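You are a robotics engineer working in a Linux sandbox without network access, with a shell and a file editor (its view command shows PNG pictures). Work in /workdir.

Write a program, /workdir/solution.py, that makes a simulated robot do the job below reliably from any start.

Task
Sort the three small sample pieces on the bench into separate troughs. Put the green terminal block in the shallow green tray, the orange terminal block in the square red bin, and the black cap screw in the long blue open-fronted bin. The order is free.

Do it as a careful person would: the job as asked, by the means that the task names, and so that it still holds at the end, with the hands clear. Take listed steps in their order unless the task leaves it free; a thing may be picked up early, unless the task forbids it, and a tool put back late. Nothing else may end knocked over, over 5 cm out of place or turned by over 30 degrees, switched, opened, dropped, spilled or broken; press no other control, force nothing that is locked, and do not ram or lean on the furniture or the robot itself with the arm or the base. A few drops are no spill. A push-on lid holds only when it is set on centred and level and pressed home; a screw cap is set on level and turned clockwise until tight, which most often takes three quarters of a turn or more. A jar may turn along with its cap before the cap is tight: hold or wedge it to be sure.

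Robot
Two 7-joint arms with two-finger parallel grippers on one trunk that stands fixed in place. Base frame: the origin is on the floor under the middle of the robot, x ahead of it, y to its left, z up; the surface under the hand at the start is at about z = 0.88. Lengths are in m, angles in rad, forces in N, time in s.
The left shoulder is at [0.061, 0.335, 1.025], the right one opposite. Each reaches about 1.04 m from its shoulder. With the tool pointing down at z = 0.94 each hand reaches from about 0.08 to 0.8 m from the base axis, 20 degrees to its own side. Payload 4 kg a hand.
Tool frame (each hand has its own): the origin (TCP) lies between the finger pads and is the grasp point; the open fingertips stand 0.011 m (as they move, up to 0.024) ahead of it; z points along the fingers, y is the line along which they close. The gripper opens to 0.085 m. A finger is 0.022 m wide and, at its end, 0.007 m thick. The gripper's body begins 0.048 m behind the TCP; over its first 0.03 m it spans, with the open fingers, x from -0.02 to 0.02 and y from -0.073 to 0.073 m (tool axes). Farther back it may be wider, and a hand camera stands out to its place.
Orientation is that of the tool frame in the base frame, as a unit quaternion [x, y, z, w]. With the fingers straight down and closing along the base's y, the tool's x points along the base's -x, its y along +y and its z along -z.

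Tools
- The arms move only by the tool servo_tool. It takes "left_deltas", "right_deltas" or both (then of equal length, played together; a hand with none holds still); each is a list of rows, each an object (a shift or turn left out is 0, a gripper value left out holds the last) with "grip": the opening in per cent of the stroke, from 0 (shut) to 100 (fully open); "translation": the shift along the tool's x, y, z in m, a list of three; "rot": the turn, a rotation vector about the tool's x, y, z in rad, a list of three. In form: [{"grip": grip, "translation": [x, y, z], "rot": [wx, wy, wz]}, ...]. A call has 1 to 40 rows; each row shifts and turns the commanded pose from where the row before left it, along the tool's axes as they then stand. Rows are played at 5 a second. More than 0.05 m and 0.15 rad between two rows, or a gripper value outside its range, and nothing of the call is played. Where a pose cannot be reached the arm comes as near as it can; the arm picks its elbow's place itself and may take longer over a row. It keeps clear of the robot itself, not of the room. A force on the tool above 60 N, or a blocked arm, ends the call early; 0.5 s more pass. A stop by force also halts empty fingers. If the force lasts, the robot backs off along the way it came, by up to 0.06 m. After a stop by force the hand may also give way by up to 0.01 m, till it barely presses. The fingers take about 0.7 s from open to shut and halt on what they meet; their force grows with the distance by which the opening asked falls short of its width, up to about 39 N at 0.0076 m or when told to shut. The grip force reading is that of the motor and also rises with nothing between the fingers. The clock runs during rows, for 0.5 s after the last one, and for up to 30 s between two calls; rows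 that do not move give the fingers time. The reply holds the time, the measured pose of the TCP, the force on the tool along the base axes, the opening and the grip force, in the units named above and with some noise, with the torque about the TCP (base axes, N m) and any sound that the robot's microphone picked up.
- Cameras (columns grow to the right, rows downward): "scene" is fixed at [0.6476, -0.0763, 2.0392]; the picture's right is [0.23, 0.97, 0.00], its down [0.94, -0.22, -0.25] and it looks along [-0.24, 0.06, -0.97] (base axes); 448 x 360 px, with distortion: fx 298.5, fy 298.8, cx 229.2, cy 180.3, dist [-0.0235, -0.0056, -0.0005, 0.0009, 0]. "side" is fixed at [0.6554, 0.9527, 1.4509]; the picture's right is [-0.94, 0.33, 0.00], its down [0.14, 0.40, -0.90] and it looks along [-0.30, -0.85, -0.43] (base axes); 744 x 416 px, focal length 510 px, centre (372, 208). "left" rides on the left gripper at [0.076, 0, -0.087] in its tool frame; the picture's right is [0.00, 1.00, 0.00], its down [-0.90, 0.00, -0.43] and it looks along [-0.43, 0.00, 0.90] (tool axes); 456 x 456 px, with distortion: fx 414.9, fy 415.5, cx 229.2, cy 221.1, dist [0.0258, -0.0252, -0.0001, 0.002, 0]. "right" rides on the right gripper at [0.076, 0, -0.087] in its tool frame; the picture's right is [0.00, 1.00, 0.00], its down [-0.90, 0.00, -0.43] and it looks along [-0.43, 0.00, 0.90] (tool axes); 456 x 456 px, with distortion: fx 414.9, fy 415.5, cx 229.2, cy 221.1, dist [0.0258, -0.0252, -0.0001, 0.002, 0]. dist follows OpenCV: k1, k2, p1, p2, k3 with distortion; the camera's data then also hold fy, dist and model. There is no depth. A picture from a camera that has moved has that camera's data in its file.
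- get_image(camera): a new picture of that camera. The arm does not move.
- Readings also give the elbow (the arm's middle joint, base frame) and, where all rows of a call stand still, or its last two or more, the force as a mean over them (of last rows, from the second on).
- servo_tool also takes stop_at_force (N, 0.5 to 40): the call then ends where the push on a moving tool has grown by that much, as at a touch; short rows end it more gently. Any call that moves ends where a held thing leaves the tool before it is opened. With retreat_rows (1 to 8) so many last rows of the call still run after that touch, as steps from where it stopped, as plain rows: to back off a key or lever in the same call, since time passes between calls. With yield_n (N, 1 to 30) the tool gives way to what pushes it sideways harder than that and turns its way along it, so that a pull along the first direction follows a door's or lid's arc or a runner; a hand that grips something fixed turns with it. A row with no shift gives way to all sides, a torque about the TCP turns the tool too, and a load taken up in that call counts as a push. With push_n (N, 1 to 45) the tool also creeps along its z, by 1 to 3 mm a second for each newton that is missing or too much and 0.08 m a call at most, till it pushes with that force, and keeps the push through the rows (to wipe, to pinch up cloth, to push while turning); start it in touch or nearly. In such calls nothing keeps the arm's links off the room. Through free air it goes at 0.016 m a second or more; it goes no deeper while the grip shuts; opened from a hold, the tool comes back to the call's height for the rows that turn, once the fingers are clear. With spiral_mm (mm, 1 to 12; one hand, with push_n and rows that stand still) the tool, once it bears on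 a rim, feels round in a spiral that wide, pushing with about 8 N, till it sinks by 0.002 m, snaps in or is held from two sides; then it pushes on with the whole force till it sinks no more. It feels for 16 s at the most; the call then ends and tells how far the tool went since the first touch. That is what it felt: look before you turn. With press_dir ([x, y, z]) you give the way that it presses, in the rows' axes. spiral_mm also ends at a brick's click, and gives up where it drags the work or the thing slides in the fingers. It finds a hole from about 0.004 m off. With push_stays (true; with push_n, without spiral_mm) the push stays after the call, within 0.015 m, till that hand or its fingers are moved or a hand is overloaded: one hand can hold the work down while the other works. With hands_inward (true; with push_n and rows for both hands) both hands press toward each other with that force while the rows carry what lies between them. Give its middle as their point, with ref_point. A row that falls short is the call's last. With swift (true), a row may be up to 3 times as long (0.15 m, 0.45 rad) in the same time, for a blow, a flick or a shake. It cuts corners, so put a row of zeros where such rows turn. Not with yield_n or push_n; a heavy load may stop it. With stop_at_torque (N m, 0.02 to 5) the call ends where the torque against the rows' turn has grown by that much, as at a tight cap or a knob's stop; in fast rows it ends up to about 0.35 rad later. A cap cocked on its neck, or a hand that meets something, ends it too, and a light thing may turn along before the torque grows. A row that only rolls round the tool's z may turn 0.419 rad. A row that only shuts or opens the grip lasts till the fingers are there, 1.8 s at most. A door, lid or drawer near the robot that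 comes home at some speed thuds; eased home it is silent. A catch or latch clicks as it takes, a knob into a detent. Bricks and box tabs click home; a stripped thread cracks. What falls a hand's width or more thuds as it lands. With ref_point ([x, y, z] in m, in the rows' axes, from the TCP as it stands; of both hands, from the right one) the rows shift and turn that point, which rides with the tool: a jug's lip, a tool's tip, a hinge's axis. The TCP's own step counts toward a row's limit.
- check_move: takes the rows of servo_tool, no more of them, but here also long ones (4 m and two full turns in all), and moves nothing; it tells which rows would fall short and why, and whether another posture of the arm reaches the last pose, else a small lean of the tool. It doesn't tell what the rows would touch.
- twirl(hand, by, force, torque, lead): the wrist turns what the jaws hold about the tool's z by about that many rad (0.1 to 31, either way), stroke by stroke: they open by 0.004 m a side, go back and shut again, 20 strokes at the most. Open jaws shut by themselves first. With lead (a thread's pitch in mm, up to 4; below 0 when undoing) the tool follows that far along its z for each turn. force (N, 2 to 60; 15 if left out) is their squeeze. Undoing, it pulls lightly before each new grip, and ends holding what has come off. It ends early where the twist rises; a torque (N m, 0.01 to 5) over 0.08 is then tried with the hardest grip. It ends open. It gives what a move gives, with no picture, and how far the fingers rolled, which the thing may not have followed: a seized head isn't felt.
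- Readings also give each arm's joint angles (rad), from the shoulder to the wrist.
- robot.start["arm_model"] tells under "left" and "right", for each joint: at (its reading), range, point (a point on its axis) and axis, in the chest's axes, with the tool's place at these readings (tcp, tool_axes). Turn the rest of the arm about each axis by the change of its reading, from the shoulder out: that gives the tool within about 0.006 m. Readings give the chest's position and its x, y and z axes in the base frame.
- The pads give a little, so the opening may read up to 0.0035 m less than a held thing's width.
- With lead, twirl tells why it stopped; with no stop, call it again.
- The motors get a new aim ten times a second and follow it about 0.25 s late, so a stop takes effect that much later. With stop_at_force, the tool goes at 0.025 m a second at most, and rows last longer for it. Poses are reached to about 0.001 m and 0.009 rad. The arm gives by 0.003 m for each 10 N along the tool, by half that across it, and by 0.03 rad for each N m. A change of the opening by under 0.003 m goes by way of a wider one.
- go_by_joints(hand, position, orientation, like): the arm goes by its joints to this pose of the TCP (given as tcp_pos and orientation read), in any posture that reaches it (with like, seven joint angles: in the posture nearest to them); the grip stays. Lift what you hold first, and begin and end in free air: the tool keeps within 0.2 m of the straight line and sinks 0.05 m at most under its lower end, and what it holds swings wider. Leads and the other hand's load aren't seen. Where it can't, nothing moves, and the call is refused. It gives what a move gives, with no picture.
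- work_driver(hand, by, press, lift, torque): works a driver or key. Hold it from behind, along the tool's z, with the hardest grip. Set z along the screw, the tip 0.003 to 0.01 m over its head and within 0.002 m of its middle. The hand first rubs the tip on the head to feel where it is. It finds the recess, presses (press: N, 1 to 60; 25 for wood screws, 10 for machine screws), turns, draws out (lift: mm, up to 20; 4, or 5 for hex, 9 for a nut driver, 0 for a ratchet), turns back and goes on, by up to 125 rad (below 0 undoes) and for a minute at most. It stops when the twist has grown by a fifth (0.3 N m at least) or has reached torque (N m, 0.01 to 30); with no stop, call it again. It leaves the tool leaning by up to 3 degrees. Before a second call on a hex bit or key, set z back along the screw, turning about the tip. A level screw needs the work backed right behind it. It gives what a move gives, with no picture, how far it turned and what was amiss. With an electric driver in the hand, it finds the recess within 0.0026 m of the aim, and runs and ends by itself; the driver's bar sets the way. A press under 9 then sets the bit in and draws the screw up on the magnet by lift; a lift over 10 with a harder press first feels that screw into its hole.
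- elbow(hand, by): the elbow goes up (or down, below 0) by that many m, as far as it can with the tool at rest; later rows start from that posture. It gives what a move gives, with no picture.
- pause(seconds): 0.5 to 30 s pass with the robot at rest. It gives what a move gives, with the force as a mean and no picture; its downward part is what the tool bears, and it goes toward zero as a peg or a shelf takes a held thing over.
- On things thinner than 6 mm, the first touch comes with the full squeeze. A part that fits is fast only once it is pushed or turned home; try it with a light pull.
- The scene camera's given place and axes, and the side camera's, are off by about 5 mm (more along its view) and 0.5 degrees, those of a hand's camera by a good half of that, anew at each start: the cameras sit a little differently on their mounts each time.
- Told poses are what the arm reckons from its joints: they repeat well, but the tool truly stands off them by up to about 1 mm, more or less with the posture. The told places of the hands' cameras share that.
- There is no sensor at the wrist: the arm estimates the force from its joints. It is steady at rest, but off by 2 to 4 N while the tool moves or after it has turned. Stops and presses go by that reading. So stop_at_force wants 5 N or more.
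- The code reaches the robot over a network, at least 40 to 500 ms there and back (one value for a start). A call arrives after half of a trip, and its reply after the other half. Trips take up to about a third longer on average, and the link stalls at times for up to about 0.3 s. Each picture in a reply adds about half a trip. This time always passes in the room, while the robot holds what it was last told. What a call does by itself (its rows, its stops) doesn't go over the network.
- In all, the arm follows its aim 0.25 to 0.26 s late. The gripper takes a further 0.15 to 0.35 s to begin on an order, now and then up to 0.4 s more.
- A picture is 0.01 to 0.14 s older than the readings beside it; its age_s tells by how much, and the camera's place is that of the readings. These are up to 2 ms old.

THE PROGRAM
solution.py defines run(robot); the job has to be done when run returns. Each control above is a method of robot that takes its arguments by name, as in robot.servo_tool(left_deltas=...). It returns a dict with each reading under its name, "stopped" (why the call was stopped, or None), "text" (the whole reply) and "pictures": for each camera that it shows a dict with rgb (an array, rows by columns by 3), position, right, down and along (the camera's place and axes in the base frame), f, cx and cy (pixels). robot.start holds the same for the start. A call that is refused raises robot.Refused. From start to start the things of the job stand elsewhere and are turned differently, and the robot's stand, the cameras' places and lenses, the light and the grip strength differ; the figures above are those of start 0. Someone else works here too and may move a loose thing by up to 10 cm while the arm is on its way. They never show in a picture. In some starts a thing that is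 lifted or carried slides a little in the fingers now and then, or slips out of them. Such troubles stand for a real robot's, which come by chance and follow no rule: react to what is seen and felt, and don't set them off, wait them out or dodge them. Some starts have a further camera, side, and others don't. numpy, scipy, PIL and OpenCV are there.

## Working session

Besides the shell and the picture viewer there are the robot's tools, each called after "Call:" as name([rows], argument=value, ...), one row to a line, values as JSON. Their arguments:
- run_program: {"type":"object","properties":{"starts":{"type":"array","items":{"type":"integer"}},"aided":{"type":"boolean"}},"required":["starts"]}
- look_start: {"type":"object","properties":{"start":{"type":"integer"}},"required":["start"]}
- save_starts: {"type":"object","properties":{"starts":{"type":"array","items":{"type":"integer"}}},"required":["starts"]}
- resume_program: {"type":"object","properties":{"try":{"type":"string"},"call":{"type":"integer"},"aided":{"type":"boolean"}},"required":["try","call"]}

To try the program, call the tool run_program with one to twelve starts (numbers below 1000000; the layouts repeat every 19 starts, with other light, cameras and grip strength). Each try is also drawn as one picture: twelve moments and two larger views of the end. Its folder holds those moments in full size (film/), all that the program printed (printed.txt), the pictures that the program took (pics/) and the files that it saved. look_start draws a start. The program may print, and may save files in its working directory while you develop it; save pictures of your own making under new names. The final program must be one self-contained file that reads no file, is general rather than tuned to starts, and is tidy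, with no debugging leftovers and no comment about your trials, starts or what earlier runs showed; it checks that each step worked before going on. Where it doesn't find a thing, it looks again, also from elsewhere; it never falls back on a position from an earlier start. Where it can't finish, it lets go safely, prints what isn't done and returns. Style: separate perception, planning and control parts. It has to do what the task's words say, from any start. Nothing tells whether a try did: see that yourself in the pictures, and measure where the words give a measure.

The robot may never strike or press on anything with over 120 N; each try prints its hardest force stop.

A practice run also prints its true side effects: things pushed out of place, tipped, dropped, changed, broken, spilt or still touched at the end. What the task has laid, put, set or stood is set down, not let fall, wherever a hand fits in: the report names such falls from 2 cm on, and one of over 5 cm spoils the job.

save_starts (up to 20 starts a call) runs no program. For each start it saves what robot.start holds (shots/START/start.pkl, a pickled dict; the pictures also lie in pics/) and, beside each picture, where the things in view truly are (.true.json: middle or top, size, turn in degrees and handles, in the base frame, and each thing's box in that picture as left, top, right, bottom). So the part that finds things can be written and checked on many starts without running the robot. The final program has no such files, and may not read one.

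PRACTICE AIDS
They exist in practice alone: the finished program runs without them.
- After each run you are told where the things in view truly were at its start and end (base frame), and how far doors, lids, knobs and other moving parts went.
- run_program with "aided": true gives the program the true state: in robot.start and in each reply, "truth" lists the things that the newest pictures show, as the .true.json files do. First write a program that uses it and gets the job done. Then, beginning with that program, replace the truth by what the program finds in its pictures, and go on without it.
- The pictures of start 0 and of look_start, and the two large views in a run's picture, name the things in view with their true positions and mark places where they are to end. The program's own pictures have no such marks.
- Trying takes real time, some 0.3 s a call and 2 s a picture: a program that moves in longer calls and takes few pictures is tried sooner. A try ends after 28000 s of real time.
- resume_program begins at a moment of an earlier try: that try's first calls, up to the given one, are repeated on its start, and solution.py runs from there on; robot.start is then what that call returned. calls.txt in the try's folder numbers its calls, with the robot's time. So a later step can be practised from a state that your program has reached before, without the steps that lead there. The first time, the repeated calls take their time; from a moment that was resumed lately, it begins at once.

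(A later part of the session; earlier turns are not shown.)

View /workdir/view/a.png

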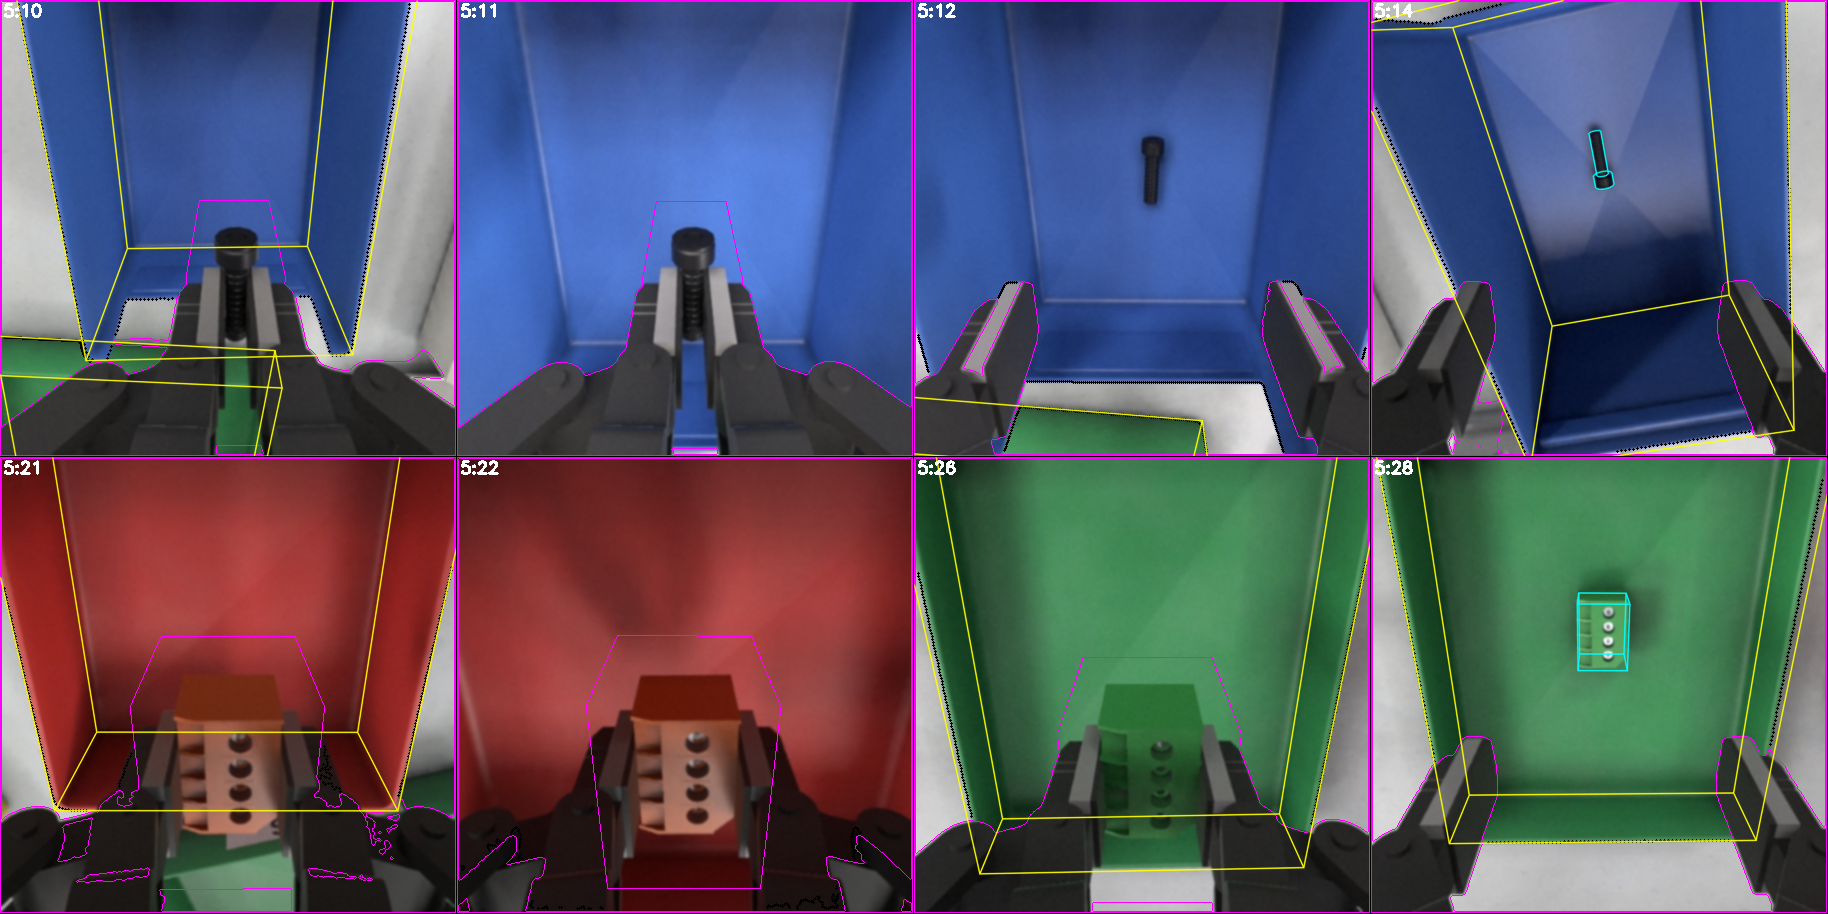

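```bash
cd /workdir && ls && ls runs dev src && cat dev/build.sh && cat src/a_model.py
```

```text
dev
pics
runs
shots
solution.py
src
start0
view
dev:
build.sh
clean.py
colors.py
crop.py
log_0.pkl
log_28.pkl
mont.py
rv.py
summ.py
t_ov.py
t_perc.py
t_plan.py
t_rep.py

runs:
002_start0
005_start4

src:
a_model.py
b_perception.py
c_planning.py
d_control.py
e_job.py
z_debug.py
cd /workdir
cat src/a_model.py src/b_perception.py src/c_planning.py src/d_control.py src/e_job.py > dev/clean.py
if [ "$1" = final ]; then cp dev/clean.py solution.py; else cat dev/clean.py src/z_debug.py > solution.py; fi
python3 -c "import solution" && wc -l solution.py
"""Sort two terminal blocks and a cap screw into their bins.

The file has five parts:
  models      shapes of the things, of the hand and of the arm
  perception  finds the things by fitting their shapes to coloured outlines
  planning    picks hand, grasp and release so that the hand clears every wall
  control     turns poses into rows, with guarded moves and grip checks
  job         look, pick, look, set down, check; again until all is sorted

Lengths are in m and angles in rad (hues in degrees), in the base frame.
"""
from dataclasses import dataclass, field, replace
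from itertools import islice, product

import cv2
import numpy as np
from scipy.optimize import least_squares
from scipy.spatial.transform import Rotation, Slerp

# =============================================================================
# Models
# =============================================================================

BENCH_Z = 0.88
WORK_AREA = ((0.24, 0.86), (-0.62, 0.72))   # x and y range in which things are sought
WALL = 0.003                                # thickness of a bin's walls and floor
STROKE = 0.085
SIDES = ("left", "right")
UP = np.array([0.0, 0.0, 1.0])
FINGERS_DOWN = np.diag([-1.0, 1.0, -1.0])


def turn(vector):
    return Rotation.from_rotvec(vector).as_matrix()


def turn_z(angle):
    c, s = np.cos(angle), np.sin(angle)
    return np.array([[c, -s, 0.0], [s, c, 0.0], [0.0, 0.0, 1.0]])


def wrap(angle, period=2 * np.pi):
    return (angle + period / 2) % period - period / 2


def distance(a, b):
    """Between two places, seen from above."""
    return np.hypot(a[0] - b[0], a[1] - b[1])


def corners(xs, ys, zs):
    return np.array(list(product(xs, ys, zs)), float)


def box(length, width, height):
    return corners((-length / 2, length / 2), (-width / 2, width / 2), (0.0, height))


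def rod(radius, start, end):
    """Corners of a round rod between two points (x, z) of the x-z plane."""
    angles = np.linspace(0, 2 * np.pi, 12, endpoint=False)
    return np.array([(x, radius * np.cos(a), z + radius * np.sin(a))
                     for x, z in (start, end) for a in angles])


@dataclass(frozen=True)
class Hold:
    """A way to grip a resting piece, in the piece's own frame."""
    yaw: float          # of the tool; at 0 the fingers close along the piece's y
    along: float        # place of the pads along the piece's x
    width: float
    tip_height: float   # of the fingertips over the support
    cost: float


@dataclass(frozen=True, eq=False)
class Shape:
    """A thing as it rests: convex parts over the origin, and ways to grip it."""
    size: tuple
    parts: tuple
    period: float       # the least turn after which it looks the same
    holds: tuple = ()
    ledge: float = 0.0  # how far the rim of a bin may stand in at either end


def box_shape(size, **more):
    period = np.pi / 2 if abs(size[0] - size[1]) < 0.002 else np.pi
    return Shape(size, (box(*size),), period, **more)


LYING_BLOCK = box_shape((0.037, 0.027, 0.026), holds=(
    Hold(0.0, 0.0, 0.027, 0.004, 0.0), Hold(np.pi / 2, 0.0, 0.037, 0.004, 0.4)))
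UPENDED_BLOCK = box_shape((0.027, 0.026, 0.037), holds=(
    Hold(0.0, 0.0, 0.026, 0.008, 0.0), Hold(np.pi / 2, 0.0, 0.027, 0.008, 0.0)))
LYING_SCREW = Shape(
    (0.037, 0.013, 0.013),
    (rod(0.0040, (-0.0185, 0.0040), (0.0105, 0.0065)), rod(0.0065, (0.0105, 0.0065), (0.0185, 0.0072))),
    2 * np.pi,
    holds=(Hold(0.0, -0.005, 0.008, 0.001, 0.0), Hold(np.pi / 2, 0.0, 0.037, 0.001, 1.5)))


@dataclass(eq=False)
class Thing:
    """A bin or a piece, and what is known of its place."""
    name: str
    hues: tuple | None              # None for a black thing
    shapes: tuple                   # the ways in which it may rest
    goal: "Thing | None" = None     # the bin that a piece belongs in
    saturation: float = 0.22        # the least that counts as its colour
    pose: np.ndarray | None = None  # x, y, yaw; None while the place is unknown
    foot: float = BENCH_Z           # height of what it rests on
    sharp: bool = False             # the pose was measured by a hand's camera
    sorted: bool = False            # a piece that is known to lie in its bin
    shape: Shape = field(init=False)

    def __post_init__(self):
        self.shape = self.shapes[0]

    @property
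    def top(self):
        return self.foot + self.shape.size[2]

    @property
    def middle(self):
        return np.array([*self.pose[:2], (self.foot + self.top) / 2])

    def to_base(self, points):
        return placed(points, self.pose, self.foot)

    def covers(self, xy, margin=0.0):
        local = turn_z(-self.pose[2])[:2, :2] @ (np.asarray(xy)[:2] - self.pose[:2])
        return bool(np.all(np.abs(local) < np.array(self.shape.size[:2]) / 2 + margin))


def placed(points, pose, foot):
    return np.asarray(points, float) @ turn_z(pose[2]).T + (pose[0], pose[1], foot)


def make_things():
    """The bins and the pieces of the task, with no place yet."""
    tray = Thing("green tray", (118, 155), (box_shape((0.26, 0.19, 0.045)),))
    red = Thing("red bin", (-15, 8.5), (box_shape((0.19, 0.19, 0.08)),))
    blue = Thing("blue bin", (208, 240), (box_shape((0.235, 0.15, 0.125), ledge=0.022),))
    pieces = [Thing("green terminal block", (105, 145), (LYING_BLOCK, UPENDED_BLOCK), tray),
              Thing("orange terminal block", (9.5, 22), (LYING_BLOCK, UPENDED_BLOCK), red, 0.33),
              Thing("black cap screw", None, (LYING_SCREW,), blue)]
    return [tray, red, blue], pieces


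@dataclass(frozen=True, eq=False)
class Pose:
    """Place and axes (as columns) of a tool frame."""
    position: np.ndarray
    axes: np.ndarray

    @property
    def yaw(self):
        """Turn about the vertical away from FINGERS_DOWN, with the lean taken out."""
        m = self.axes @ FINGERS_DOWN
        return np.arctan2(m[1, 0] - m[0, 1], m[0, 0] + m[1, 1])

    @property
    def lean(self):
        """Rotation vector that leans the tool from pointing straight down."""
        return Rotation.from_matrix(self.axes @ FINGERS_DOWN @ turn_z(-self.yaw)).as_rotvec()

    def to_base(self, points):
        return np.asarray(points) @ self.axes.T + self.position

    def shifted(self, by):
        return Pose(self.position + by, self.axes)


def tool_axes(yaw, lean=(0.0, 0.0, 0.0)):
    return turn(lean) @ turn_z(yaw) @ FINGERS_DOWN


def finger_swing(width):
    """Angle of the gripper's links from the tool's z at this opening."""
    return np.arcsin((width / 2 - 0.0057) / 0.0575)


def tip_reach(width):
    """How far the fingertips stand ahead of the TCP at this opening."""
    return 0.0575 * np.cos(finger_swing(width)) - 0.0326


def finger_boxes(width):
    """A finger and its links as rows (x0, x1, y0, y1, z0, z1) in the tool frame; mirror them in y."""
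    pad, tip = width / 2, tip_reach(width)
    drive = 0.699 - finger_swing(width)
    corner = pad + 0.031
    knuckle = 0.0381 + 0.0315 * np.cos(drive) + 0.0041 * np.sin(drive)
    links = [(-0.0135, 0.0135, pad, max(corner, corner + (knuckle - corner) * share), tip - 0.107, tip - back)
             for share, back in ((0.25, 0.044), (0.5, 0.062), (0.75, 0.073), (1.0, 0.084))]
    return np.array([(-0.011, 0.011, pad, pad + 0.008, tip - 0.04, tip),
                     (-0.0135, 0.0135, pad, pad + 0.014, tip - 0.05, tip - 0.032),
                     (-0.020, 0.020, pad, pad + 0.021, tip - 0.10, tip - 0.038), *links])


BODY_BOXES = np.array([(-0.020, 0.020, 0.0, 0.040, -0.080, -0.048),     # palm
                       (-0.039, 0.039, 0.0, 0.044, -0.140, -0.078),     # housing
                       (-0.057, 0.000, 0.0, 0.018, -0.125, -0.080),     # box on the housing
                       (0.000, 0.100, 0.0, 0.016, -0.125, -0.079),      # camera on its stalk
                       (-0.048, 0.085, 0.0, 0.048, -0.170, -0.138)])    # wrist


def hand_boxes(width):
    return np.vstack([finger_boxes(width), BODY_BOXES])


def held_box(width):
    """Room for a piece between the fingers, as a row like those of the hand."""
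    tip = tip_reach(width)
    return np.array([(-0.024, 0.024, 0.0, width / 2 + 0.003, tip - 0.03, tip + 0.006)])


UPPER_ARM, FOREARM, WRIST_TO_TCP = 0.4208, 0.3143, 0.3095
```

```bash
cd /workdir && cat src/b_perception.py
```

```text
# =============================================================================
# Perception
# =============================================================================

class Camera:
    """A pinhole camera; axes holds the picture's right, down and along as rows."""

    def __init__(self, position, axes, matrix):
        self.position, self.axes, self.matrix = position, axes, matrix

    def depth(self, points):
        return (np.asarray(points) - self.position) @ self.axes[2]

    def project(self, points):
        seen = (np.asarray(points) - self.position) @ self.axes.T @ self.matrix.T
        return seen[..., :2] / np.maximum(seen[..., 2:], 0.01)

    def on_level(self, pixels, z):
        """Where the rays of these pixels meet the level plane at z."""
        pixels = np.asarray(pixels, float)
        rays = np.concatenate([pixels, np.ones_like(pixels[..., :1])], -1)
        rays = rays @ np.linalg.inv(self.matrix).T @ self.axes
        return self.position + rays * (z - self.position[2]) / np.minimum(rays[..., 2:], -1e-3)

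    def pixels_per_metre(self, point):
        return self.matrix[0, 0] / max(self.depth(point), 0.03)


def disc(radius):
    size = 2 * max(int(round(radius)), 1) + 1
    return cv2.getStructuringElement(cv2.MORPH_ELLIPSE, (size, size))


def grown(mask, radius):
    return cv2.dilate(mask.astype(np.uint8), disc(radius)) > 0


def opened(mask, radius):
    return cv2.morphologyEx(mask.astype(np.uint8), cv2.MORPH_OPEN, disc(radius)) > 0


def blobs(mask, least):
    """The connected parts of a mask with at least so many pixels, largest first."""
    count, labels, stats, _ = cv2.connectedComponentsWithStats(mask.astype(np.uint8))
    areas = stats[:, cv2.CC_STAT_AREA]
    return [labels == i for i in sorted(range(1, count), key=lambda i: -areas[i]) if areas[i] >= least]


def in_work_area(points):
    (x0, x1), (y0, y1) = WORK_AREA
    x, y = points[..., 0], points[..., 1]
    return (x > x0) & (x < x1) & (y > y0) & (y < y1)


class View:
    """An undistorted picture with its colours relative to the bench's grey.

    mount_shift corrects the camera's told place, last_grey stands in where no
    bench shows, and holder names the hand that holds a piece, if any.
    """

    def __init__(self, name, picture, readings, mount_shift, last_grey, holder=None):
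        self.name, self.close = name, name in SIDES
        matrix = np.array([[picture["f"], 0, picture["cx"]],
                           [0, picture.get("fy", picture["f"]), picture["cy"]], [0, 0, 1.0]])
        u, _, vt = np.linalg.svd(np.array([picture[k] for k in ("right", "down", "along")], float))
        self.camera = Camera(np.array(picture["position"], float) + mount_shift, u @ vt, matrix)
        rgb = np.asarray(picture["rgb"], np.float32)[..., :3]
        self.size = rgb.shape[:2]
        maps = cv2.initUndistortRectifyMap(matrix, np.array(picture.get("dist", np.zeros(5)), float), None,
                                           matrix, self.size[::-1], cv2.CV_32FC1)
        rgb = cv2.remap(rgb, *maps, cv2.INTER_LINEAR, borderMode=cv2.BORDER_REPLICATE)
        rgb = cv2.GaussianBlur(rgb, (0, 0), 0.9 if self.close else 0.4)
        self.ground = self.camera.on_level(np.dstack(np.indices(self.size)[::-1]), BENCH_Z)
        self.per_metre = self.camera.pixels_per_metre(self.ground[self.size[0] // 2, self.size[1] // 2])
        self.hidden, near_fingers = self._robot_masks(readings, holder)
        self.grey = self._bench_grey(rgb, self.hidden | near_fingers, last_grey)
        self.rgb = rgb / self.grey
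        self.hue, self.saturation, self.value = cv2.split(cv2.cvtColor(self.rgb, cv2.COLOR_RGB2HSV))
        for blob in blobs(near_fingers & (self.value < 0.62) & (self.saturation < 0.27), 200):
            if blob[-3:].any():
                self.hidden |= grown(blob, 2)
        self.hidden[:2] = self.hidden[-2:] = self.hidden[:, :2] = self.hidden[:, -2:] = True
        self.bench = (self.saturation < 0.13) & (self.value > 0.4) & ~self.hidden

    def _bench_grey(self, rgb, covered, last_grey):
        bright, dull = rgb.max(2), rgb.min(2)
        usable = in_work_area(self.ground) & ~covered & (dull > 0.76 * bright) & (bright > 70)
        if usable.mean() < 0.03:
            return last_grey
        level = np.percentile(bright[usable], 60)
        return np.median(rgb[usable & (np.abs(bright - level) <= 0.1 * level + 1)], 0).astype(np.float32)

    def _robot_masks(self, readings, holder):
        """The pixels behind the arms or a held piece, and those near this camera's own fingers."""
        covered, near_fingers = np.zeros(self.size, bool), np.zeros(self.size, bool)
        for side in SIDES:
            tool, width = measured_pose(readings, side), readings[side + "_width"]
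            if side == holder:
                covered |= self._boxes_mask(tool, held_box(width), 0.004)
            if side == self.name:
                near_fingers = self._boxes_mask(tool, finger_boxes(width), 0.007)
                continue
            joints = (tool.to_base((0, 0, -0.17)), tool.to_base((0, 0, -WRIST_TO_TCP)),
                      np.array(readings[side + "_elbow"]))
            cube = corners(*[(-0.048, 0.048)] * 3)
            covered |= self.silhouette([np.vstack([a + cube, b + cube]) for a, b in zip(joints, joints[1:])])
            covered |= self._boxes_mask(tool, hand_boxes(width), 0.008)
        return covered, near_fingers

    def _boxes_mask(self, tool, rows, margin):
        rows = rows + margin * np.array([-1, 1] * 3)
        return self.silhouette([tool.to_base(corners(row[:2], sign * row[2:4], row[4:]))
                                for row in rows for sign in (-1, 1)])

    def silhouette(self, parts):
        """The pixels that these convex bodies cover, if they are ahead of the camera."""
        mask = np.zeros(self.size, np.uint8)
        for part in parts:
            if self.camera.depth(part).min() > 0.01:
                hull = cv2.convexHull(np.round(self.camera.project(part) * 8).astype(np.int32))
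                cv2.fillConvexPoly(mask, hull, 1, shift=3)
        return mask > 0

    def cover(self, shape, pose, foot):
        return self.silhouette([placed(part, pose, foot) for part in shape.parts])

    def coloured(self, thing):
        """The pixels of this thing's colour."""
        near = np.abs(wrap(self.hue - np.mean(thing.hues), 360)) < (thing.hues[1] - thing.hues[0]) / 2
        strong = (self.saturation > thing.saturation) & (self.saturation * self.value > 0.05)
        return near & strong & ~self.hidden

    def outline(self, mask, unsure=None, most=240):
        """Points on a mask's outer edge, but for those that border on what may hide it."""
        contours, _ = cv2.findContours(mask.astype(np.uint8), cv2.RETR_EXTERNAL, cv2.CHAIN_APPROX_NONE)
        points = np.vstack([c[:, 0] for c in contours])
        unsure = grown(self.hidden if unsure is None else self.hidden | unsure, 2)
        points = points[~unsure[points[:, 1], points[:, 0]]]
        return points[::len(points) // most + 1].astype(float)

    def free_bench(self, xy, radius):
        """Whether nothing but bench shows within this radius of a place."""
        near = np.linalg.norm(self.ground[..., :2] - xy, axis=2) < radius
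        return near.any() and self.bench[near].mean() > 0.99


def measured_pose(readings, side):
    return Pose(np.array(readings[side + "_tcp_pos"], float),
                Rotation.from_quat(readings[side + "_orientation"]).as_matrix())


def outline_misses(camera, shape, pose, foot, points):
    """By how many pixels the points lie outside (above 0) or inside the shape's outline."""
    misses = []
    for part in shape.parts:
        seen = camera.project(placed(part, pose, foot))
        hull = seen[cv2.convexHull(seen.astype(np.float32), returnPoints=False)[:, 0]]
        edges = np.roll(hull, -1, 0) - hull
        normals = edges[:, ::-1] * (1, -1) / np.maximum(np.linalg.norm(edges, axis=1, keepdims=True), 1e-9)
        misses.append((points @ normals.T - (hull * normals).sum(1)).max(1))
    return np.min(misses, 0) + 0.5


def tempered(misses, scale):
    """Residuals that forgive points far inside an outline, which a label or a cover explains."""
    square = (misses / scale) ** 2
    return np.sign(misses) * np.sqrt(np.where(misses > 0, 2 * np.log1p(square / 2), square / (1 + square / 2)))


@dataclass
class Fit:
    shape: Shape
    pose: np.ndarray
    foot: float
    cost: float      # mean square of the tempered residuals
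    on_edge: float   # share of the points that lie on the outline
    outside: float   # share of the points that lie clearly outside it


def fit_shape(camera, shape, seed, foot, points):
    """The pose near the seed at which the shape's outline runs through the points."""
    seed = np.array(seed, float)
    per_metre = camera.pixels_per_metre((*seed[:2], foot))
    lever = np.array([1.0, 1.0, shape.size[0] / 2])
    fine = max(1.0, 0.0008 * per_metre)
    pose = seed
    for scale in (max(0.06 * shape.size[0] * per_metre, fine), fine):
        def residuals(p):
            misses = outline_misses(camera, shape, p, foot, points)
            return np.concatenate([tempered(misses, scale), (p - seed) * lever / 0.02])
        pose = least_squares(residuals, pose, x_scale=0.005 / lever, xtol=1e-4, ftol=1e-4, max_nfev=25).x
    misses = outline_misses(camera, shape, pose, foot, points)
    return Fit(shape, pose, foot, np.mean(tempered(misses, fine) ** 2),
               np.mean(np.abs(misses) < 2 * fine), np.mean(misses > 3 * fine))


def best_fit(view, shapes, mask, foot, points):
    """The best fit of any of the shapes to a blob, from seeds at all turns."""
    pixel = np.argwhere(mask).mean(0)[::-1]
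    fits = []
    for shape in shapes:
        x, y, _ = view.camera.on_level(pixel, foot + shape.size[2] / 2)
        fits += [fit_shape(view.camera, shape, (x, y, yaw), foot, points)
                 for yaw in np.arange(0, shape.period - 0.01, np.pi / 4)]
    return min(fits, key=lambda fit: fit.cost)


def bin_blob(view, bin_):
    """The pixels of a bin, or None if too little of it shows."""
    mask = view.coloured(bin_) & in_work_area(view.ground)
    parts = blobs(opened(mask, 1), (0.05 * view.per_metre) ** 2)
    if not parts:
        return None
    if bin_.pose is not None:
        expected = view.cover(bin_.shape, bin_.pose, bin_.foot)
        known = [part for part in parts if expected[part].mean() > 0.3]
        if known:
            return np.any(known, 0)
    return parts[0] if parts[0].sum() > (0.11 * view.per_metre) ** 2 else None


def find_bin(view, bin_):
    """The fit of a bin in a view, or None if the view doesn't settle it."""
    mask = bin_blob(view, bin_)
    if mask is None:
        return None
    points = view.outline(mask, ~in_work_area(view.ground))
    if len(points) < 40:
        return None
    fits = []
    if bin_.pose is not None:
        fits.append(fit_shape(view.camera, bin_.shape, bin_.pose, bin_.foot, points))
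    if not fits or fits[0].on_edge < 0.6 or fits[0].outside > 0.05:
        fresh = best_fit(view, bin_.shapes, mask, bin_.foot, points)
        if not fits or fresh.cost < 0.7 * fits[0].cost:
            fits = [fresh]
    fit = fits[0]
    return fit if fit.on_edge > 0.45 and fit.outside < 0.2 else None


def black_mask(view):
    """Narrow patches that are much darker than what lies around them, and colourless."""
    around = cv2.morphologyEx(view.value, cv2.MORPH_CLOSE, disc(0.011 * view.per_metre + 1))
    dark = (view.value < (0.55 if view.close else 0.72) * around) & (around > 0.2)
    mask = np.zeros(view.size, bool)
    for blob in blobs(dark & (view.saturation < 0.42) & ~view.hidden, (0.007 * view.per_metre) ** 2):
        core = blob & (view.value <= np.median(view.value[blob]))
        mask |= blob & (np.median(view.saturation[core]) < 0.27)
    return mask


def piece_mask(view, piece, bins):
    """The pixels that may show the piece."""
    if piece.hues is None:
        return black_mask(view)
    mask = view.coloured(piece)
    for bin_ in bins:
        if bin_.pose is not None and bin_.hues[0] < piece.hues[1] and piece.hues[0] < bin_.hues[1]:
            # In a bin of its own colour the piece shows only by its yellower hue.
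            cover = view.cover(bin_.shape, bin_.pose, bin_.foot)
            if (mask & cover).sum() > 50:
                smooth = cv2.GaussianBlur(view.rgb, (0, 0), 0.001 * view.per_metre + 0.3)
                hue = cv2.cvtColor(smooth, cv2.COLOR_RGB2HSV)[..., 0]
                mask &= ~grown(cover, 0.003 * view.per_metre + 1) | (hue < np.median(hue[mask & cover]) - 5)
    mask = cv2.morphologyEx(mask.astype(np.uint8), cv2.MORPH_CLOSE, disc(0.002 * view.per_metre))
    return opened(mask, 0.003 * view.per_metre)


def find_piece(view, piece, bins):
    """The fits of all that looks like the piece in a view."""
    length, width, _ = piece.shapes[0].size
    least_area = 0.3 * length * width
    backdrop = view.bench | np.any([view.coloured(b) for b in bins], 0)
    found = []
    for mask in blobs(piece_mask(view, piece, bins), 0.3 * least_area * view.per_metre ** 2):
        place = view.ground[mask].mean(0)
        scale = view.camera.pixels_per_metre(place)
        extent = max(cv2.minAreaRect(np.argwhere(mask).astype(np.float32))[1]) + 1
        if not (in_work_area(place) and mask.sum() > least_area * scale ** 2
                and 0.022 * scale < extent < 0.065 * scale + 3):
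            continue
        ring = grown(mask, 0.012 * scale + 2) & ~grown(mask, 0.003 * scale + 1) & ~view.hidden
        points = view.outline(mask, most=100)
        if len(points) < 10 or backdrop[ring].sum() < 0.6 * ring.sum():
            continue
        in_bin = any(b.pose is not None and b.covers(place) for b in bins)
        fit = best_fit(view, piece.shapes, mask, BENCH_Z + WALL * in_bin, points)
        cover = view.cover(fit.shape, fit.pose, fit.foot)
        overlap = (cover & mask).sum() / ((cover & ~view.hidden) | mask).sum()
        if overlap > (0.62 if view.close else 0.5) and fit.on_edge > 0.5 and view.hidden[cover].mean() < 0.3:
            found.append(fit)
    return found


def mount_shift(sightings):
    """The shift (tool x and y) that makes a hand camera's sightings of one piece agree, or None.

    Each sighting is (tool axes, seen place). An error in the camera's place turns
    with the hand, so looks with the hand turned all round tell it from the true place.
    """
    if len(sightings) < 3:
        return None
    system = np.vstack([np.hstack([np.eye(2), -axes[:2, :2]]) for axes, _ in sightings])
    seen = np.concatenate([place[:2] for _, place in sightings])
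    solution = np.linalg.lstsq(system, seen, rcond=None)[0]
    agree = np.abs(system @ solution - seen).max() < 0.002 and np.linalg.norm(solution[2:]) < 0.015
    return np.array([*solution[2:], 0.0]) if agree else None


class Bench:
    """What is known of the bins and pieces, kept up to date from views."""

    def __init__(self):
        self.bins, self.pieces = make_things()
        self.overview = None    # the latest scene view with the arms out of the way
        self.expected = {piece: np.array([0.45, 0.0]) for piece in self.pieces}
        self.ruled_out = {piece: [] for piece in self.pieces}

    def things_but(self, piece=None):
        return [thing for thing in self.bins + self.pieces if thing is not piece]

    def update(self, view, held=None):
        """Takes in a view; returns the things that it shows."""
        seen = set()
        for thing in self.things_but(held):
            if thing.sorted:
                continue
            fit = find_bin(view, thing) if thing.goal is None else self._match(view, thing)
            if fit is not None:
                seen.add(thing)
                self._adopt(thing, fit, view.close)
        return seen

    def doubt_sorted(self, view):
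        """Takes back that a piece is sorted if the view shows it beside its bin and not in it."""
        for piece in self.pieces:
            fit = self._likeliest(view, piece) if piece.sorted else None
            if fit is not None and not piece.goal.covers(fit.pose, 0.01) and distance(fit.pose, piece.pose) < 0.16:
                self.lose(piece, piece.pose)

    def _likeliest(self, view, piece):
        """Of all that looks like a piece in a view, the fit nearest to where it is expected."""
        fits = [fit for fit in find_piece(view, piece, self.bins)
                if view.close or all(distance(fit.pose, place) > 0.03 for place in self.ruled_out[piece])]
        return min(fits, key=lambda fit: distance(fit.pose, self.expected[piece]), default=None)

    def _match(self, view, piece):
        fit = self._likeliest(view, piece)
        if fit is None or piece.pose is None:
            return fit
        return fit if distance(fit.pose, piece.pose) < (0.14 if view.close else 0.03) else None

    def _adopt(self, thing, fit, close):
        """A fit from afar replaces one from close by only where the thing has clearly moved."""
        if thing.sharp and not close and not has_moved(thing, fit.pose, 0.03, 0.8 if thing.goal else 0.12):
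            return
        thing.shape, thing.pose, thing.foot, thing.sharp = fit.shape, fit.pose, fit.foot, close
        if thing.goal is not None:
            self.expected[thing] = fit.pose[:2]

    def lose(self, piece, near=None):
        """Forgets a piece's place: it isn't where it was thought to be, or it has left the hand near there."""
        if near is not None:
            self.expected[piece] = near[:2]
        elif piece.pose is not None:
            self.ruled_out[piece].append(piece.pose[:2])
        piece.pose, piece.sharp, piece.sorted = None, False, False


def has_moved(thing, pose, shift, angle):
    return distance(thing.pose, pose) > shift or abs(wrap(thing.pose[2] - pose[2], thing.shape.period)) > angle
```

```bash
cd /workdir && cat src/c_planning.py
```

```text
# =============================================================================
# Planning
# =============================================================================

LEAST_CLEARANCE = 0.0025    # between hand and wall, on the way down to a piece or into a bin
EASY_CLEARANCE = 0.016      # more than this earns nothing
TRAVEL_CLEARANCE = 0.025
ROLL_MARGIN = 0.35          # kept from the ends of the wrist's roll
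KNUCKLE_LEVEL = 0.06        # behind the TCP, where the hand is widest
LIFT = 0.035                # of the fingertips over a support, before the hand travels
RELEASE_GAP = 0.004         # by which each finger opens to let go
CAMERA_PLACE = np.array([0.076, 0.0, -0.087])


class Arm:
    """What one arm reaches with its elbow up."""

    def __init__(self, side, start):
        model = start["arm_model"][side]
        self.side = side
        self.shoulder = np.array(start["chest position"]) + (*model["point"][0][:2], model["point"][1][2])
        self.roll_sign = np.sign(np.dot(model["axis"][6], model["tool_axes"][2]))

    def bearing(self, position):
        return np.arctan2(*(position[:2] - self.shoulder[:2])[::-1])

    def roll(self, position, yaw):
        """The wrist's roll, from 0 to 2 pi between its two stops."""
        return (yaw - self.bearing(position)) % (2 * np.pi)

    def roll_room(self, position, yaw):
        return np.pi - abs(self.roll(position, yaw) - np.pi)

    def reaches(self, pose):
        line = pose.to_base((0, 0, -WRIST_TO_TCP)) - self.shoulder
        span, level = np.linalg.norm(line), np.linalg.norm(line[:2])
        if not 0.27 < span < 0.72 or level < 0.12:
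            return False
        slope = np.arctan2(line[2], level) - np.arccos(
            (FOREARM ** 2 + span ** 2 - UPPER_ARM ** 2) / (2 * FOREARM * span))
        forearm = np.array([*(np.cos(slope) * line[:2] / level), np.sin(slope)])
        return forearm @ pose.axes[:, 2] > np.cos(1.93)

    def leaning_to_reach(self, pose, most=0.7):
        """The pose, leant about the knuckles as little as puts it in reach; or None."""
        pivot = pose.to_base((0, 0, -KNUCKLE_LEVEL))
        hinge = turn_z(self.bearing(pivot)) @ (0.0, -1.0, 0.0)
        for angle in np.arange(0.0, most + 1e-6, 0.02):
            axes = turn(angle * hinge) @ pose.axes if angle else pose.axes
            leant = Pose(pivot + KNUCKLE_LEVEL * axes[:, 2], axes)
            if self.reaches(leant):
                return leant
        return None

    def parked(self, roll):
        """Beside the shoulder and off the bench, clear of the other arm and the scene camera's view."""
        position = self.shoulder + (0.19, 0.17 * np.sign(self.shoulder[1]), 0.15)
        return Pose(position, tool_axes(self.bearing(position) + np.clip(roll, 0.8, 2 * np.pi - 0.8)))


def surface_points(thing):
    """Points on the sides of a piece, or on both faces of a bin's walls."""
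    length, width, height = thing.shape.size
    loops = [(length / 2, width / 2)]
    if thing.goal is None:
        loops.append((length / 2 - max(WALL, thing.shape.ledge), width / 2 - WALL))
    points = []
    for a, b in loops:
        heights = np.linspace(0, height, int(height / 0.015) + 2)[1:]
        points.append(corners(np.linspace(-a, a, int(a / 0.003) + 2), (-b, b), heights))
        points.append(corners((-a, a), np.linspace(-b, b, int(b / 0.003) + 2), heights))
    return thing.to_base(np.vstack(points))


class Obstacles:
    """The known things, as points that the hand has to clear."""

    def __init__(self, things):
        self.things = [thing for thing in things if thing.pose is not None]
        self.points = np.vstack([surface_points(thing) for thing in self.things] + [np.zeros((0, 3))])

    def clearance(self, pose, boxes):
        """The least distance from the hand's boxes to any obstacle; 0 where they overlap."""
        offsets = self.points - pose.position
        local = offsets[(np.einsum("ij,ij->i", offsets[:, :2], offsets[:, :2]) < 0.16 ** 2)
                        & (offsets[:, 2] > -0.08)] @ pose.axes
        if not len(local):
            return np.inf
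        local[:, 1] = np.abs(local[:, 1])
        gaps = np.maximum(boxes[:, None, ::2] - local, local - boxes[:, None, 1::2]).clip(0)
        return np.sqrt(np.einsum("ijk,ijk->ij", gaps, gaps).min())

    def top_near(self, xy, radius):
        near = np.linalg.norm(self.points[:, :2] - xy[:2], axis=1) < radius
        return self.points[near, 2].max(initial=BENCH_Z)

    def raised(self, pose, boxes):
        """The pose, lifted till the hand is free to travel."""
        while self.clearance(pose, boxes) < TRAVEL_CLEARANCE:
            pose = pose.shifted(0.01 * UP)
        return pose


@dataclass
class Descent:
    """A way straight down, from free air to where the fingers shut or open."""
    arm: Arm
    path: list
    opening: float
    clearance: float
    cost: float
    hold: Hold | None = None
    piece_yaw: float = 0.0      # the piece's yaw less the tool's, at a grasp


def plan_descent(arm, bottom, opening, obstacles, most_lean):
    """The way down to a pose, or None where it is out of reach or too narrow."""
    room = arm.roll_room(bottom.position, bottom.yaw)
    lowest = arm.leaning_to_reach(bottom, most_lean) if room > ROLL_MARGIN else None
    boxes = hand_boxes(opening)
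    if lowest is None or obstacles.clearance(lowest, boxes) < LEAST_CLEARANCE:
        return None
    top = obstacles.raised(bottom.shifted(LIFT * UP), np.vstack([boxes, held_box(opening)]))
    height = top.position[2] - bottom.position[2]
    path = [arm.leaning_to_reach(bottom.shifted(rise * UP))
            for rise in np.linspace(height, 0, int(height / 0.012) + 2)]
    if any(pose is None for pose in path):
        return None
    clearance = min(obstacles.clearance(pose, boxes) for pose in path)
    if clearance < LEAST_CLEARANCE:
        return None
    cost = (2.5 * max(0.0, 1 - clearance / EASY_CLEARANCE) ** 2 + 3 * np.linalg.norm(lowest.lean)
            + np.linalg.norm(path[0].lean) + max(0.0, 0.8 - room))
    return Descent(arm, path, opening, clearance, cost)


def tips_at(xy, height, axes, width):
    """The pose with the pads' ends over xy and their lowest corner at this height."""
    tip = tip_reach(width)
    lowest = (corners((-0.011, 0.011), (-width / 2 - 0.007, width / 2 + 0.007), (tip,)) @ axes.T)[:, 2].min()
    return Pose(np.array([*(xy[:2] - (tip - 0.006) * axes[:2, 2]), height - lowest]), axes)


def plan_grasp(arm, piece, hold, obstacles, hand_yaw):
    """The cheapest way for an arm to take a piece by this hold, or None."""
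    spot = piece.to_base((hold.along, 0.0, 0.0))
    thin = piece.shape.size[2] < 0.02
    tilts = [(0.0, 0.0)] + [(sign * roll, sign * pitch) for sign in (-1, 1) for roll, pitch in (
        ((0.1, 0.0), (0.0, 0.15)) if thin else ((0.12, 0.0), (0.24, 0.0), (0.0, 0.17), (0.0, 0.35)))]
    options = sorted((0.1 * (0.010 - gap) / 0.003 + 3 * np.hypot(*tilt), gap, tilt, flip)
                     for gap in (0.010, 0.007, 0.004) for tilt in tilts for flip in (0.0, np.pi))
    best = None
    for least_cost, gap, tilt, flip in options:
        if best is not None and hold.cost + least_cost >= best.cost:
            break
        yaw, opening = piece.pose[2] + hold.yaw + flip, hold.width + 2 * gap
        bottom = tips_at(spot, piece.foot + hold.tip_height, tool_axes(yaw) @ turn((*tilt, 0.0)), opening)
        grasp = plan_descent(arm, bottom, opening, obstacles, 0.04 if thin else 0.16)
        if grasp is None:
            continue
        camera = bottom.to_base(CAMERA_PLACE)
        grasp.cost += (hold.cost + 0.1 * (0.010 - gap) / 0.003 + 0.08 * abs(wrap(yaw - hand_yaw))
                       + 3 * (obstacles.top_near((camera + spot) / 2, 0.03) - BENCH_Z))
        grasp.hold, grasp.piece_yaw = hold, piece.pose[2] - yaw
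        if best is None or grasp.cost < best.cost:
            best = grasp
    return best


def plan_release(arm, hold, bin_, obstacles, hand_roll):
    """The cheapest way for an arm to set a piece down in a bin, or None."""
    opening = hold.width + 2 * RELEASE_GAP
    options = []
    for x, y, quarter in product(np.linspace(-0.075, 0.075, 7), np.linspace(-0.04, 0.04, 5), range(4)):
        spot, yaw = bin_.to_base((x, y, 0.0)), bin_.pose[2] + quarter * np.pi / 2
        if bin_.covers(spot, -0.045):
            options.append((4 * np.hypot(x, y) + 0.08 * abs(arm.roll(spot, yaw) - hand_roll), x, y, yaw))
    best = None
    for least_cost, x, y, yaw in sorted(options):
        if best is not None and least_cost >= best.cost:
            break
        bottom = tips_at(bin_.to_base((x, y, 0.0)), bin_.foot + WALL + hold.tip_height, tool_axes(yaw), opening)
        release = plan_descent(arm, bottom, opening, obstacles, 0.3)
        if release is not None and (hold.width < 0.015 or release.clearance > 0.006):
            release.cost += least_cost
            if best is None or release.cost < best.cost:
                best = release
    return best


def plan_direct(arms, piece, obstacles, hand_yaws):
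    """(cost, grasp) of the cheapest grasp after which the same arm reaches the piece's bin, or None."""
    plans = []
    for arm, hold in product(arms, piece.shape.holds):
        grasp = plan_grasp(arm, piece, hold, obstacles, hand_yaws[arm.side])
        if grasp is not None and (not plans or grasp.cost < min(cost for cost, _ in plans)):
            bottom = grasp.path[-1]
            release = plan_release(arm, hold, piece.goal, obstacles, arm.roll(bottom.position, bottom.yaw))
            if release is not None:
                plans.append((grasp.cost + release.cost, grasp))
    return min(plans, key=lambda plan: plan[0], default=None)


def plan_any_grasp(arms, piece, obstacles, hand_yaws):
    """The cheapest grasp of a piece, wherever it may be taken to; or None."""
    grasps = [plan_grasp(arm, piece, hold, obstacles, hand_yaws[arm.side])
              for arm, hold in product(arms, piece.shape.holds)]
    return min((g for g in grasps if g is not None), key=lambda g: g.cost, default=None)


def plan_relay(arms, piece, grasp, obstacles, overview):
    """A way to set a piece down on free bench, if possible where an arm can take it on to its bin; or None."""
    middle = (piece.pose[:2] + (0.45, piece.goal.pose[1] / 3)) / 2
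    spots = sorted(product(np.arange(0.33, 0.63, 0.02), np.arange(-0.36, 0.40, 0.02)),
                   key=lambda spot: np.linalg.norm(spot - middle))
    free = (np.array(spot) for spot in spots if overview.free_bench(spot, 0.05)
            and obstacles.top_near(np.array(spot), 0.055) == BENCH_Z)
    opening = grasp.hold.width + 2 * RELEASE_GAP
    best = None
    for spot in islice(free, 0, 120, 3):
        for by in (0.0, 0.8, -0.8, 1.6, -1.6):
            yaw = grasp.path[-1].yaw + by
            bottom = tips_at(spot, BENCH_Z + grasp.hold.tip_height, tool_axes(yaw), opening)
            release = plan_descent(grasp.arm, bottom, opening, obstacles, 0.04)
            if release is None:
                continue
            moved = replace(piece, pose=np.array([*spot, yaw + grasp.piece_yaw]), foot=BENCH_Z)
            onward = plan_direct(arms, moved, obstacles, dict.fromkeys(SIDES, yaw))
            release.cost += 100 if onward is None else onward[1].cost
            if release.cost < 0.5:
                return release
            if best is None or release.cost < best.cost:
                best = release
    return best


def plan_look(arm, target, yaw, rise, width, obstacles):
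    """A pose in free air, with the fingertips so far above a target, whose camera shows it; or None."""
    boxes = np.vstack([hand_boxes(width), held_box(width)])
    pose = obstacles.raised(Pose(np.asarray(target) + (rise + tip_reach(width)) * UP, tool_axes(yaw)), boxes)
    height = pose.position[2] - target[2]
    hinge = turn_z(arm.bearing(target)) @ (0.0, -1.0, 0.0)
    for angle in np.arange(0.0, 0.75, 0.04):
        axes = turn(angle * hinge) @ pose.axes
        leant = obstacles.raised(Pose(target - axes[:, 2] * height / np.cos(angle), axes), boxes)
        if arm.reaches(leant) and arm.roll_room(leant.position, yaw) > ROLL_MARGIN / 2:
            return leant
    return None


def plan_route(arm, start, start_roll, goal, width, obstacles):
    """Poses from one place in free air to another, over all that stands between; or None.

    The hand climbs to clear the bins near its way too, since these may be moved meanwhile.
    """
    boxes = np.vstack([hand_boxes(width), held_box(width)])
    goal_roll = arm.roll(goal.position, goal.yaw)
    length = np.linalg.norm((goal.position - start.position)[:2])
    shares = np.linspace(0, 1, int(max(length / 0.015, abs(goal_roll - start_roll) / 0.15)) + 2)
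    along = shares * length
    places = start.position + shares[:, None] * (goal.position - start.position)
    axes = [tool_axes(arm.bearing(place) + start_roll + share * (goal_roll - start_roll),
                      start.lean + share * (goal.lean - start.lean)) for place, share in zip(places, shares)]
    cruise = max(start.position[2], goal.position[2], tip_reach(width) + TRAVEL_CLEARANCE
                 + max(obstacles.top_near(place, 0.18) for place in places))
    places[:, 2] = np.minimum(cruise, np.minimum(start.position[2] + along, goal.position[2] + length - along))
    needed = np.array([obstacles.raised(Pose(place, a), boxes).position[2] for place, a in zip(places, axes)])
    apart = np.abs(along - along[:, None]) + 0.05 * abs(goal_roll - start_roll) * np.abs(shares - shares[:, None])
    places[:, 2] = (needed - apart).max(1)
    route = [arm.leaning_to_reach(Pose(place, a)) for place, a in zip(places, axes)]
    return None if any(pose is None for pose in route) else route + [goal]
```

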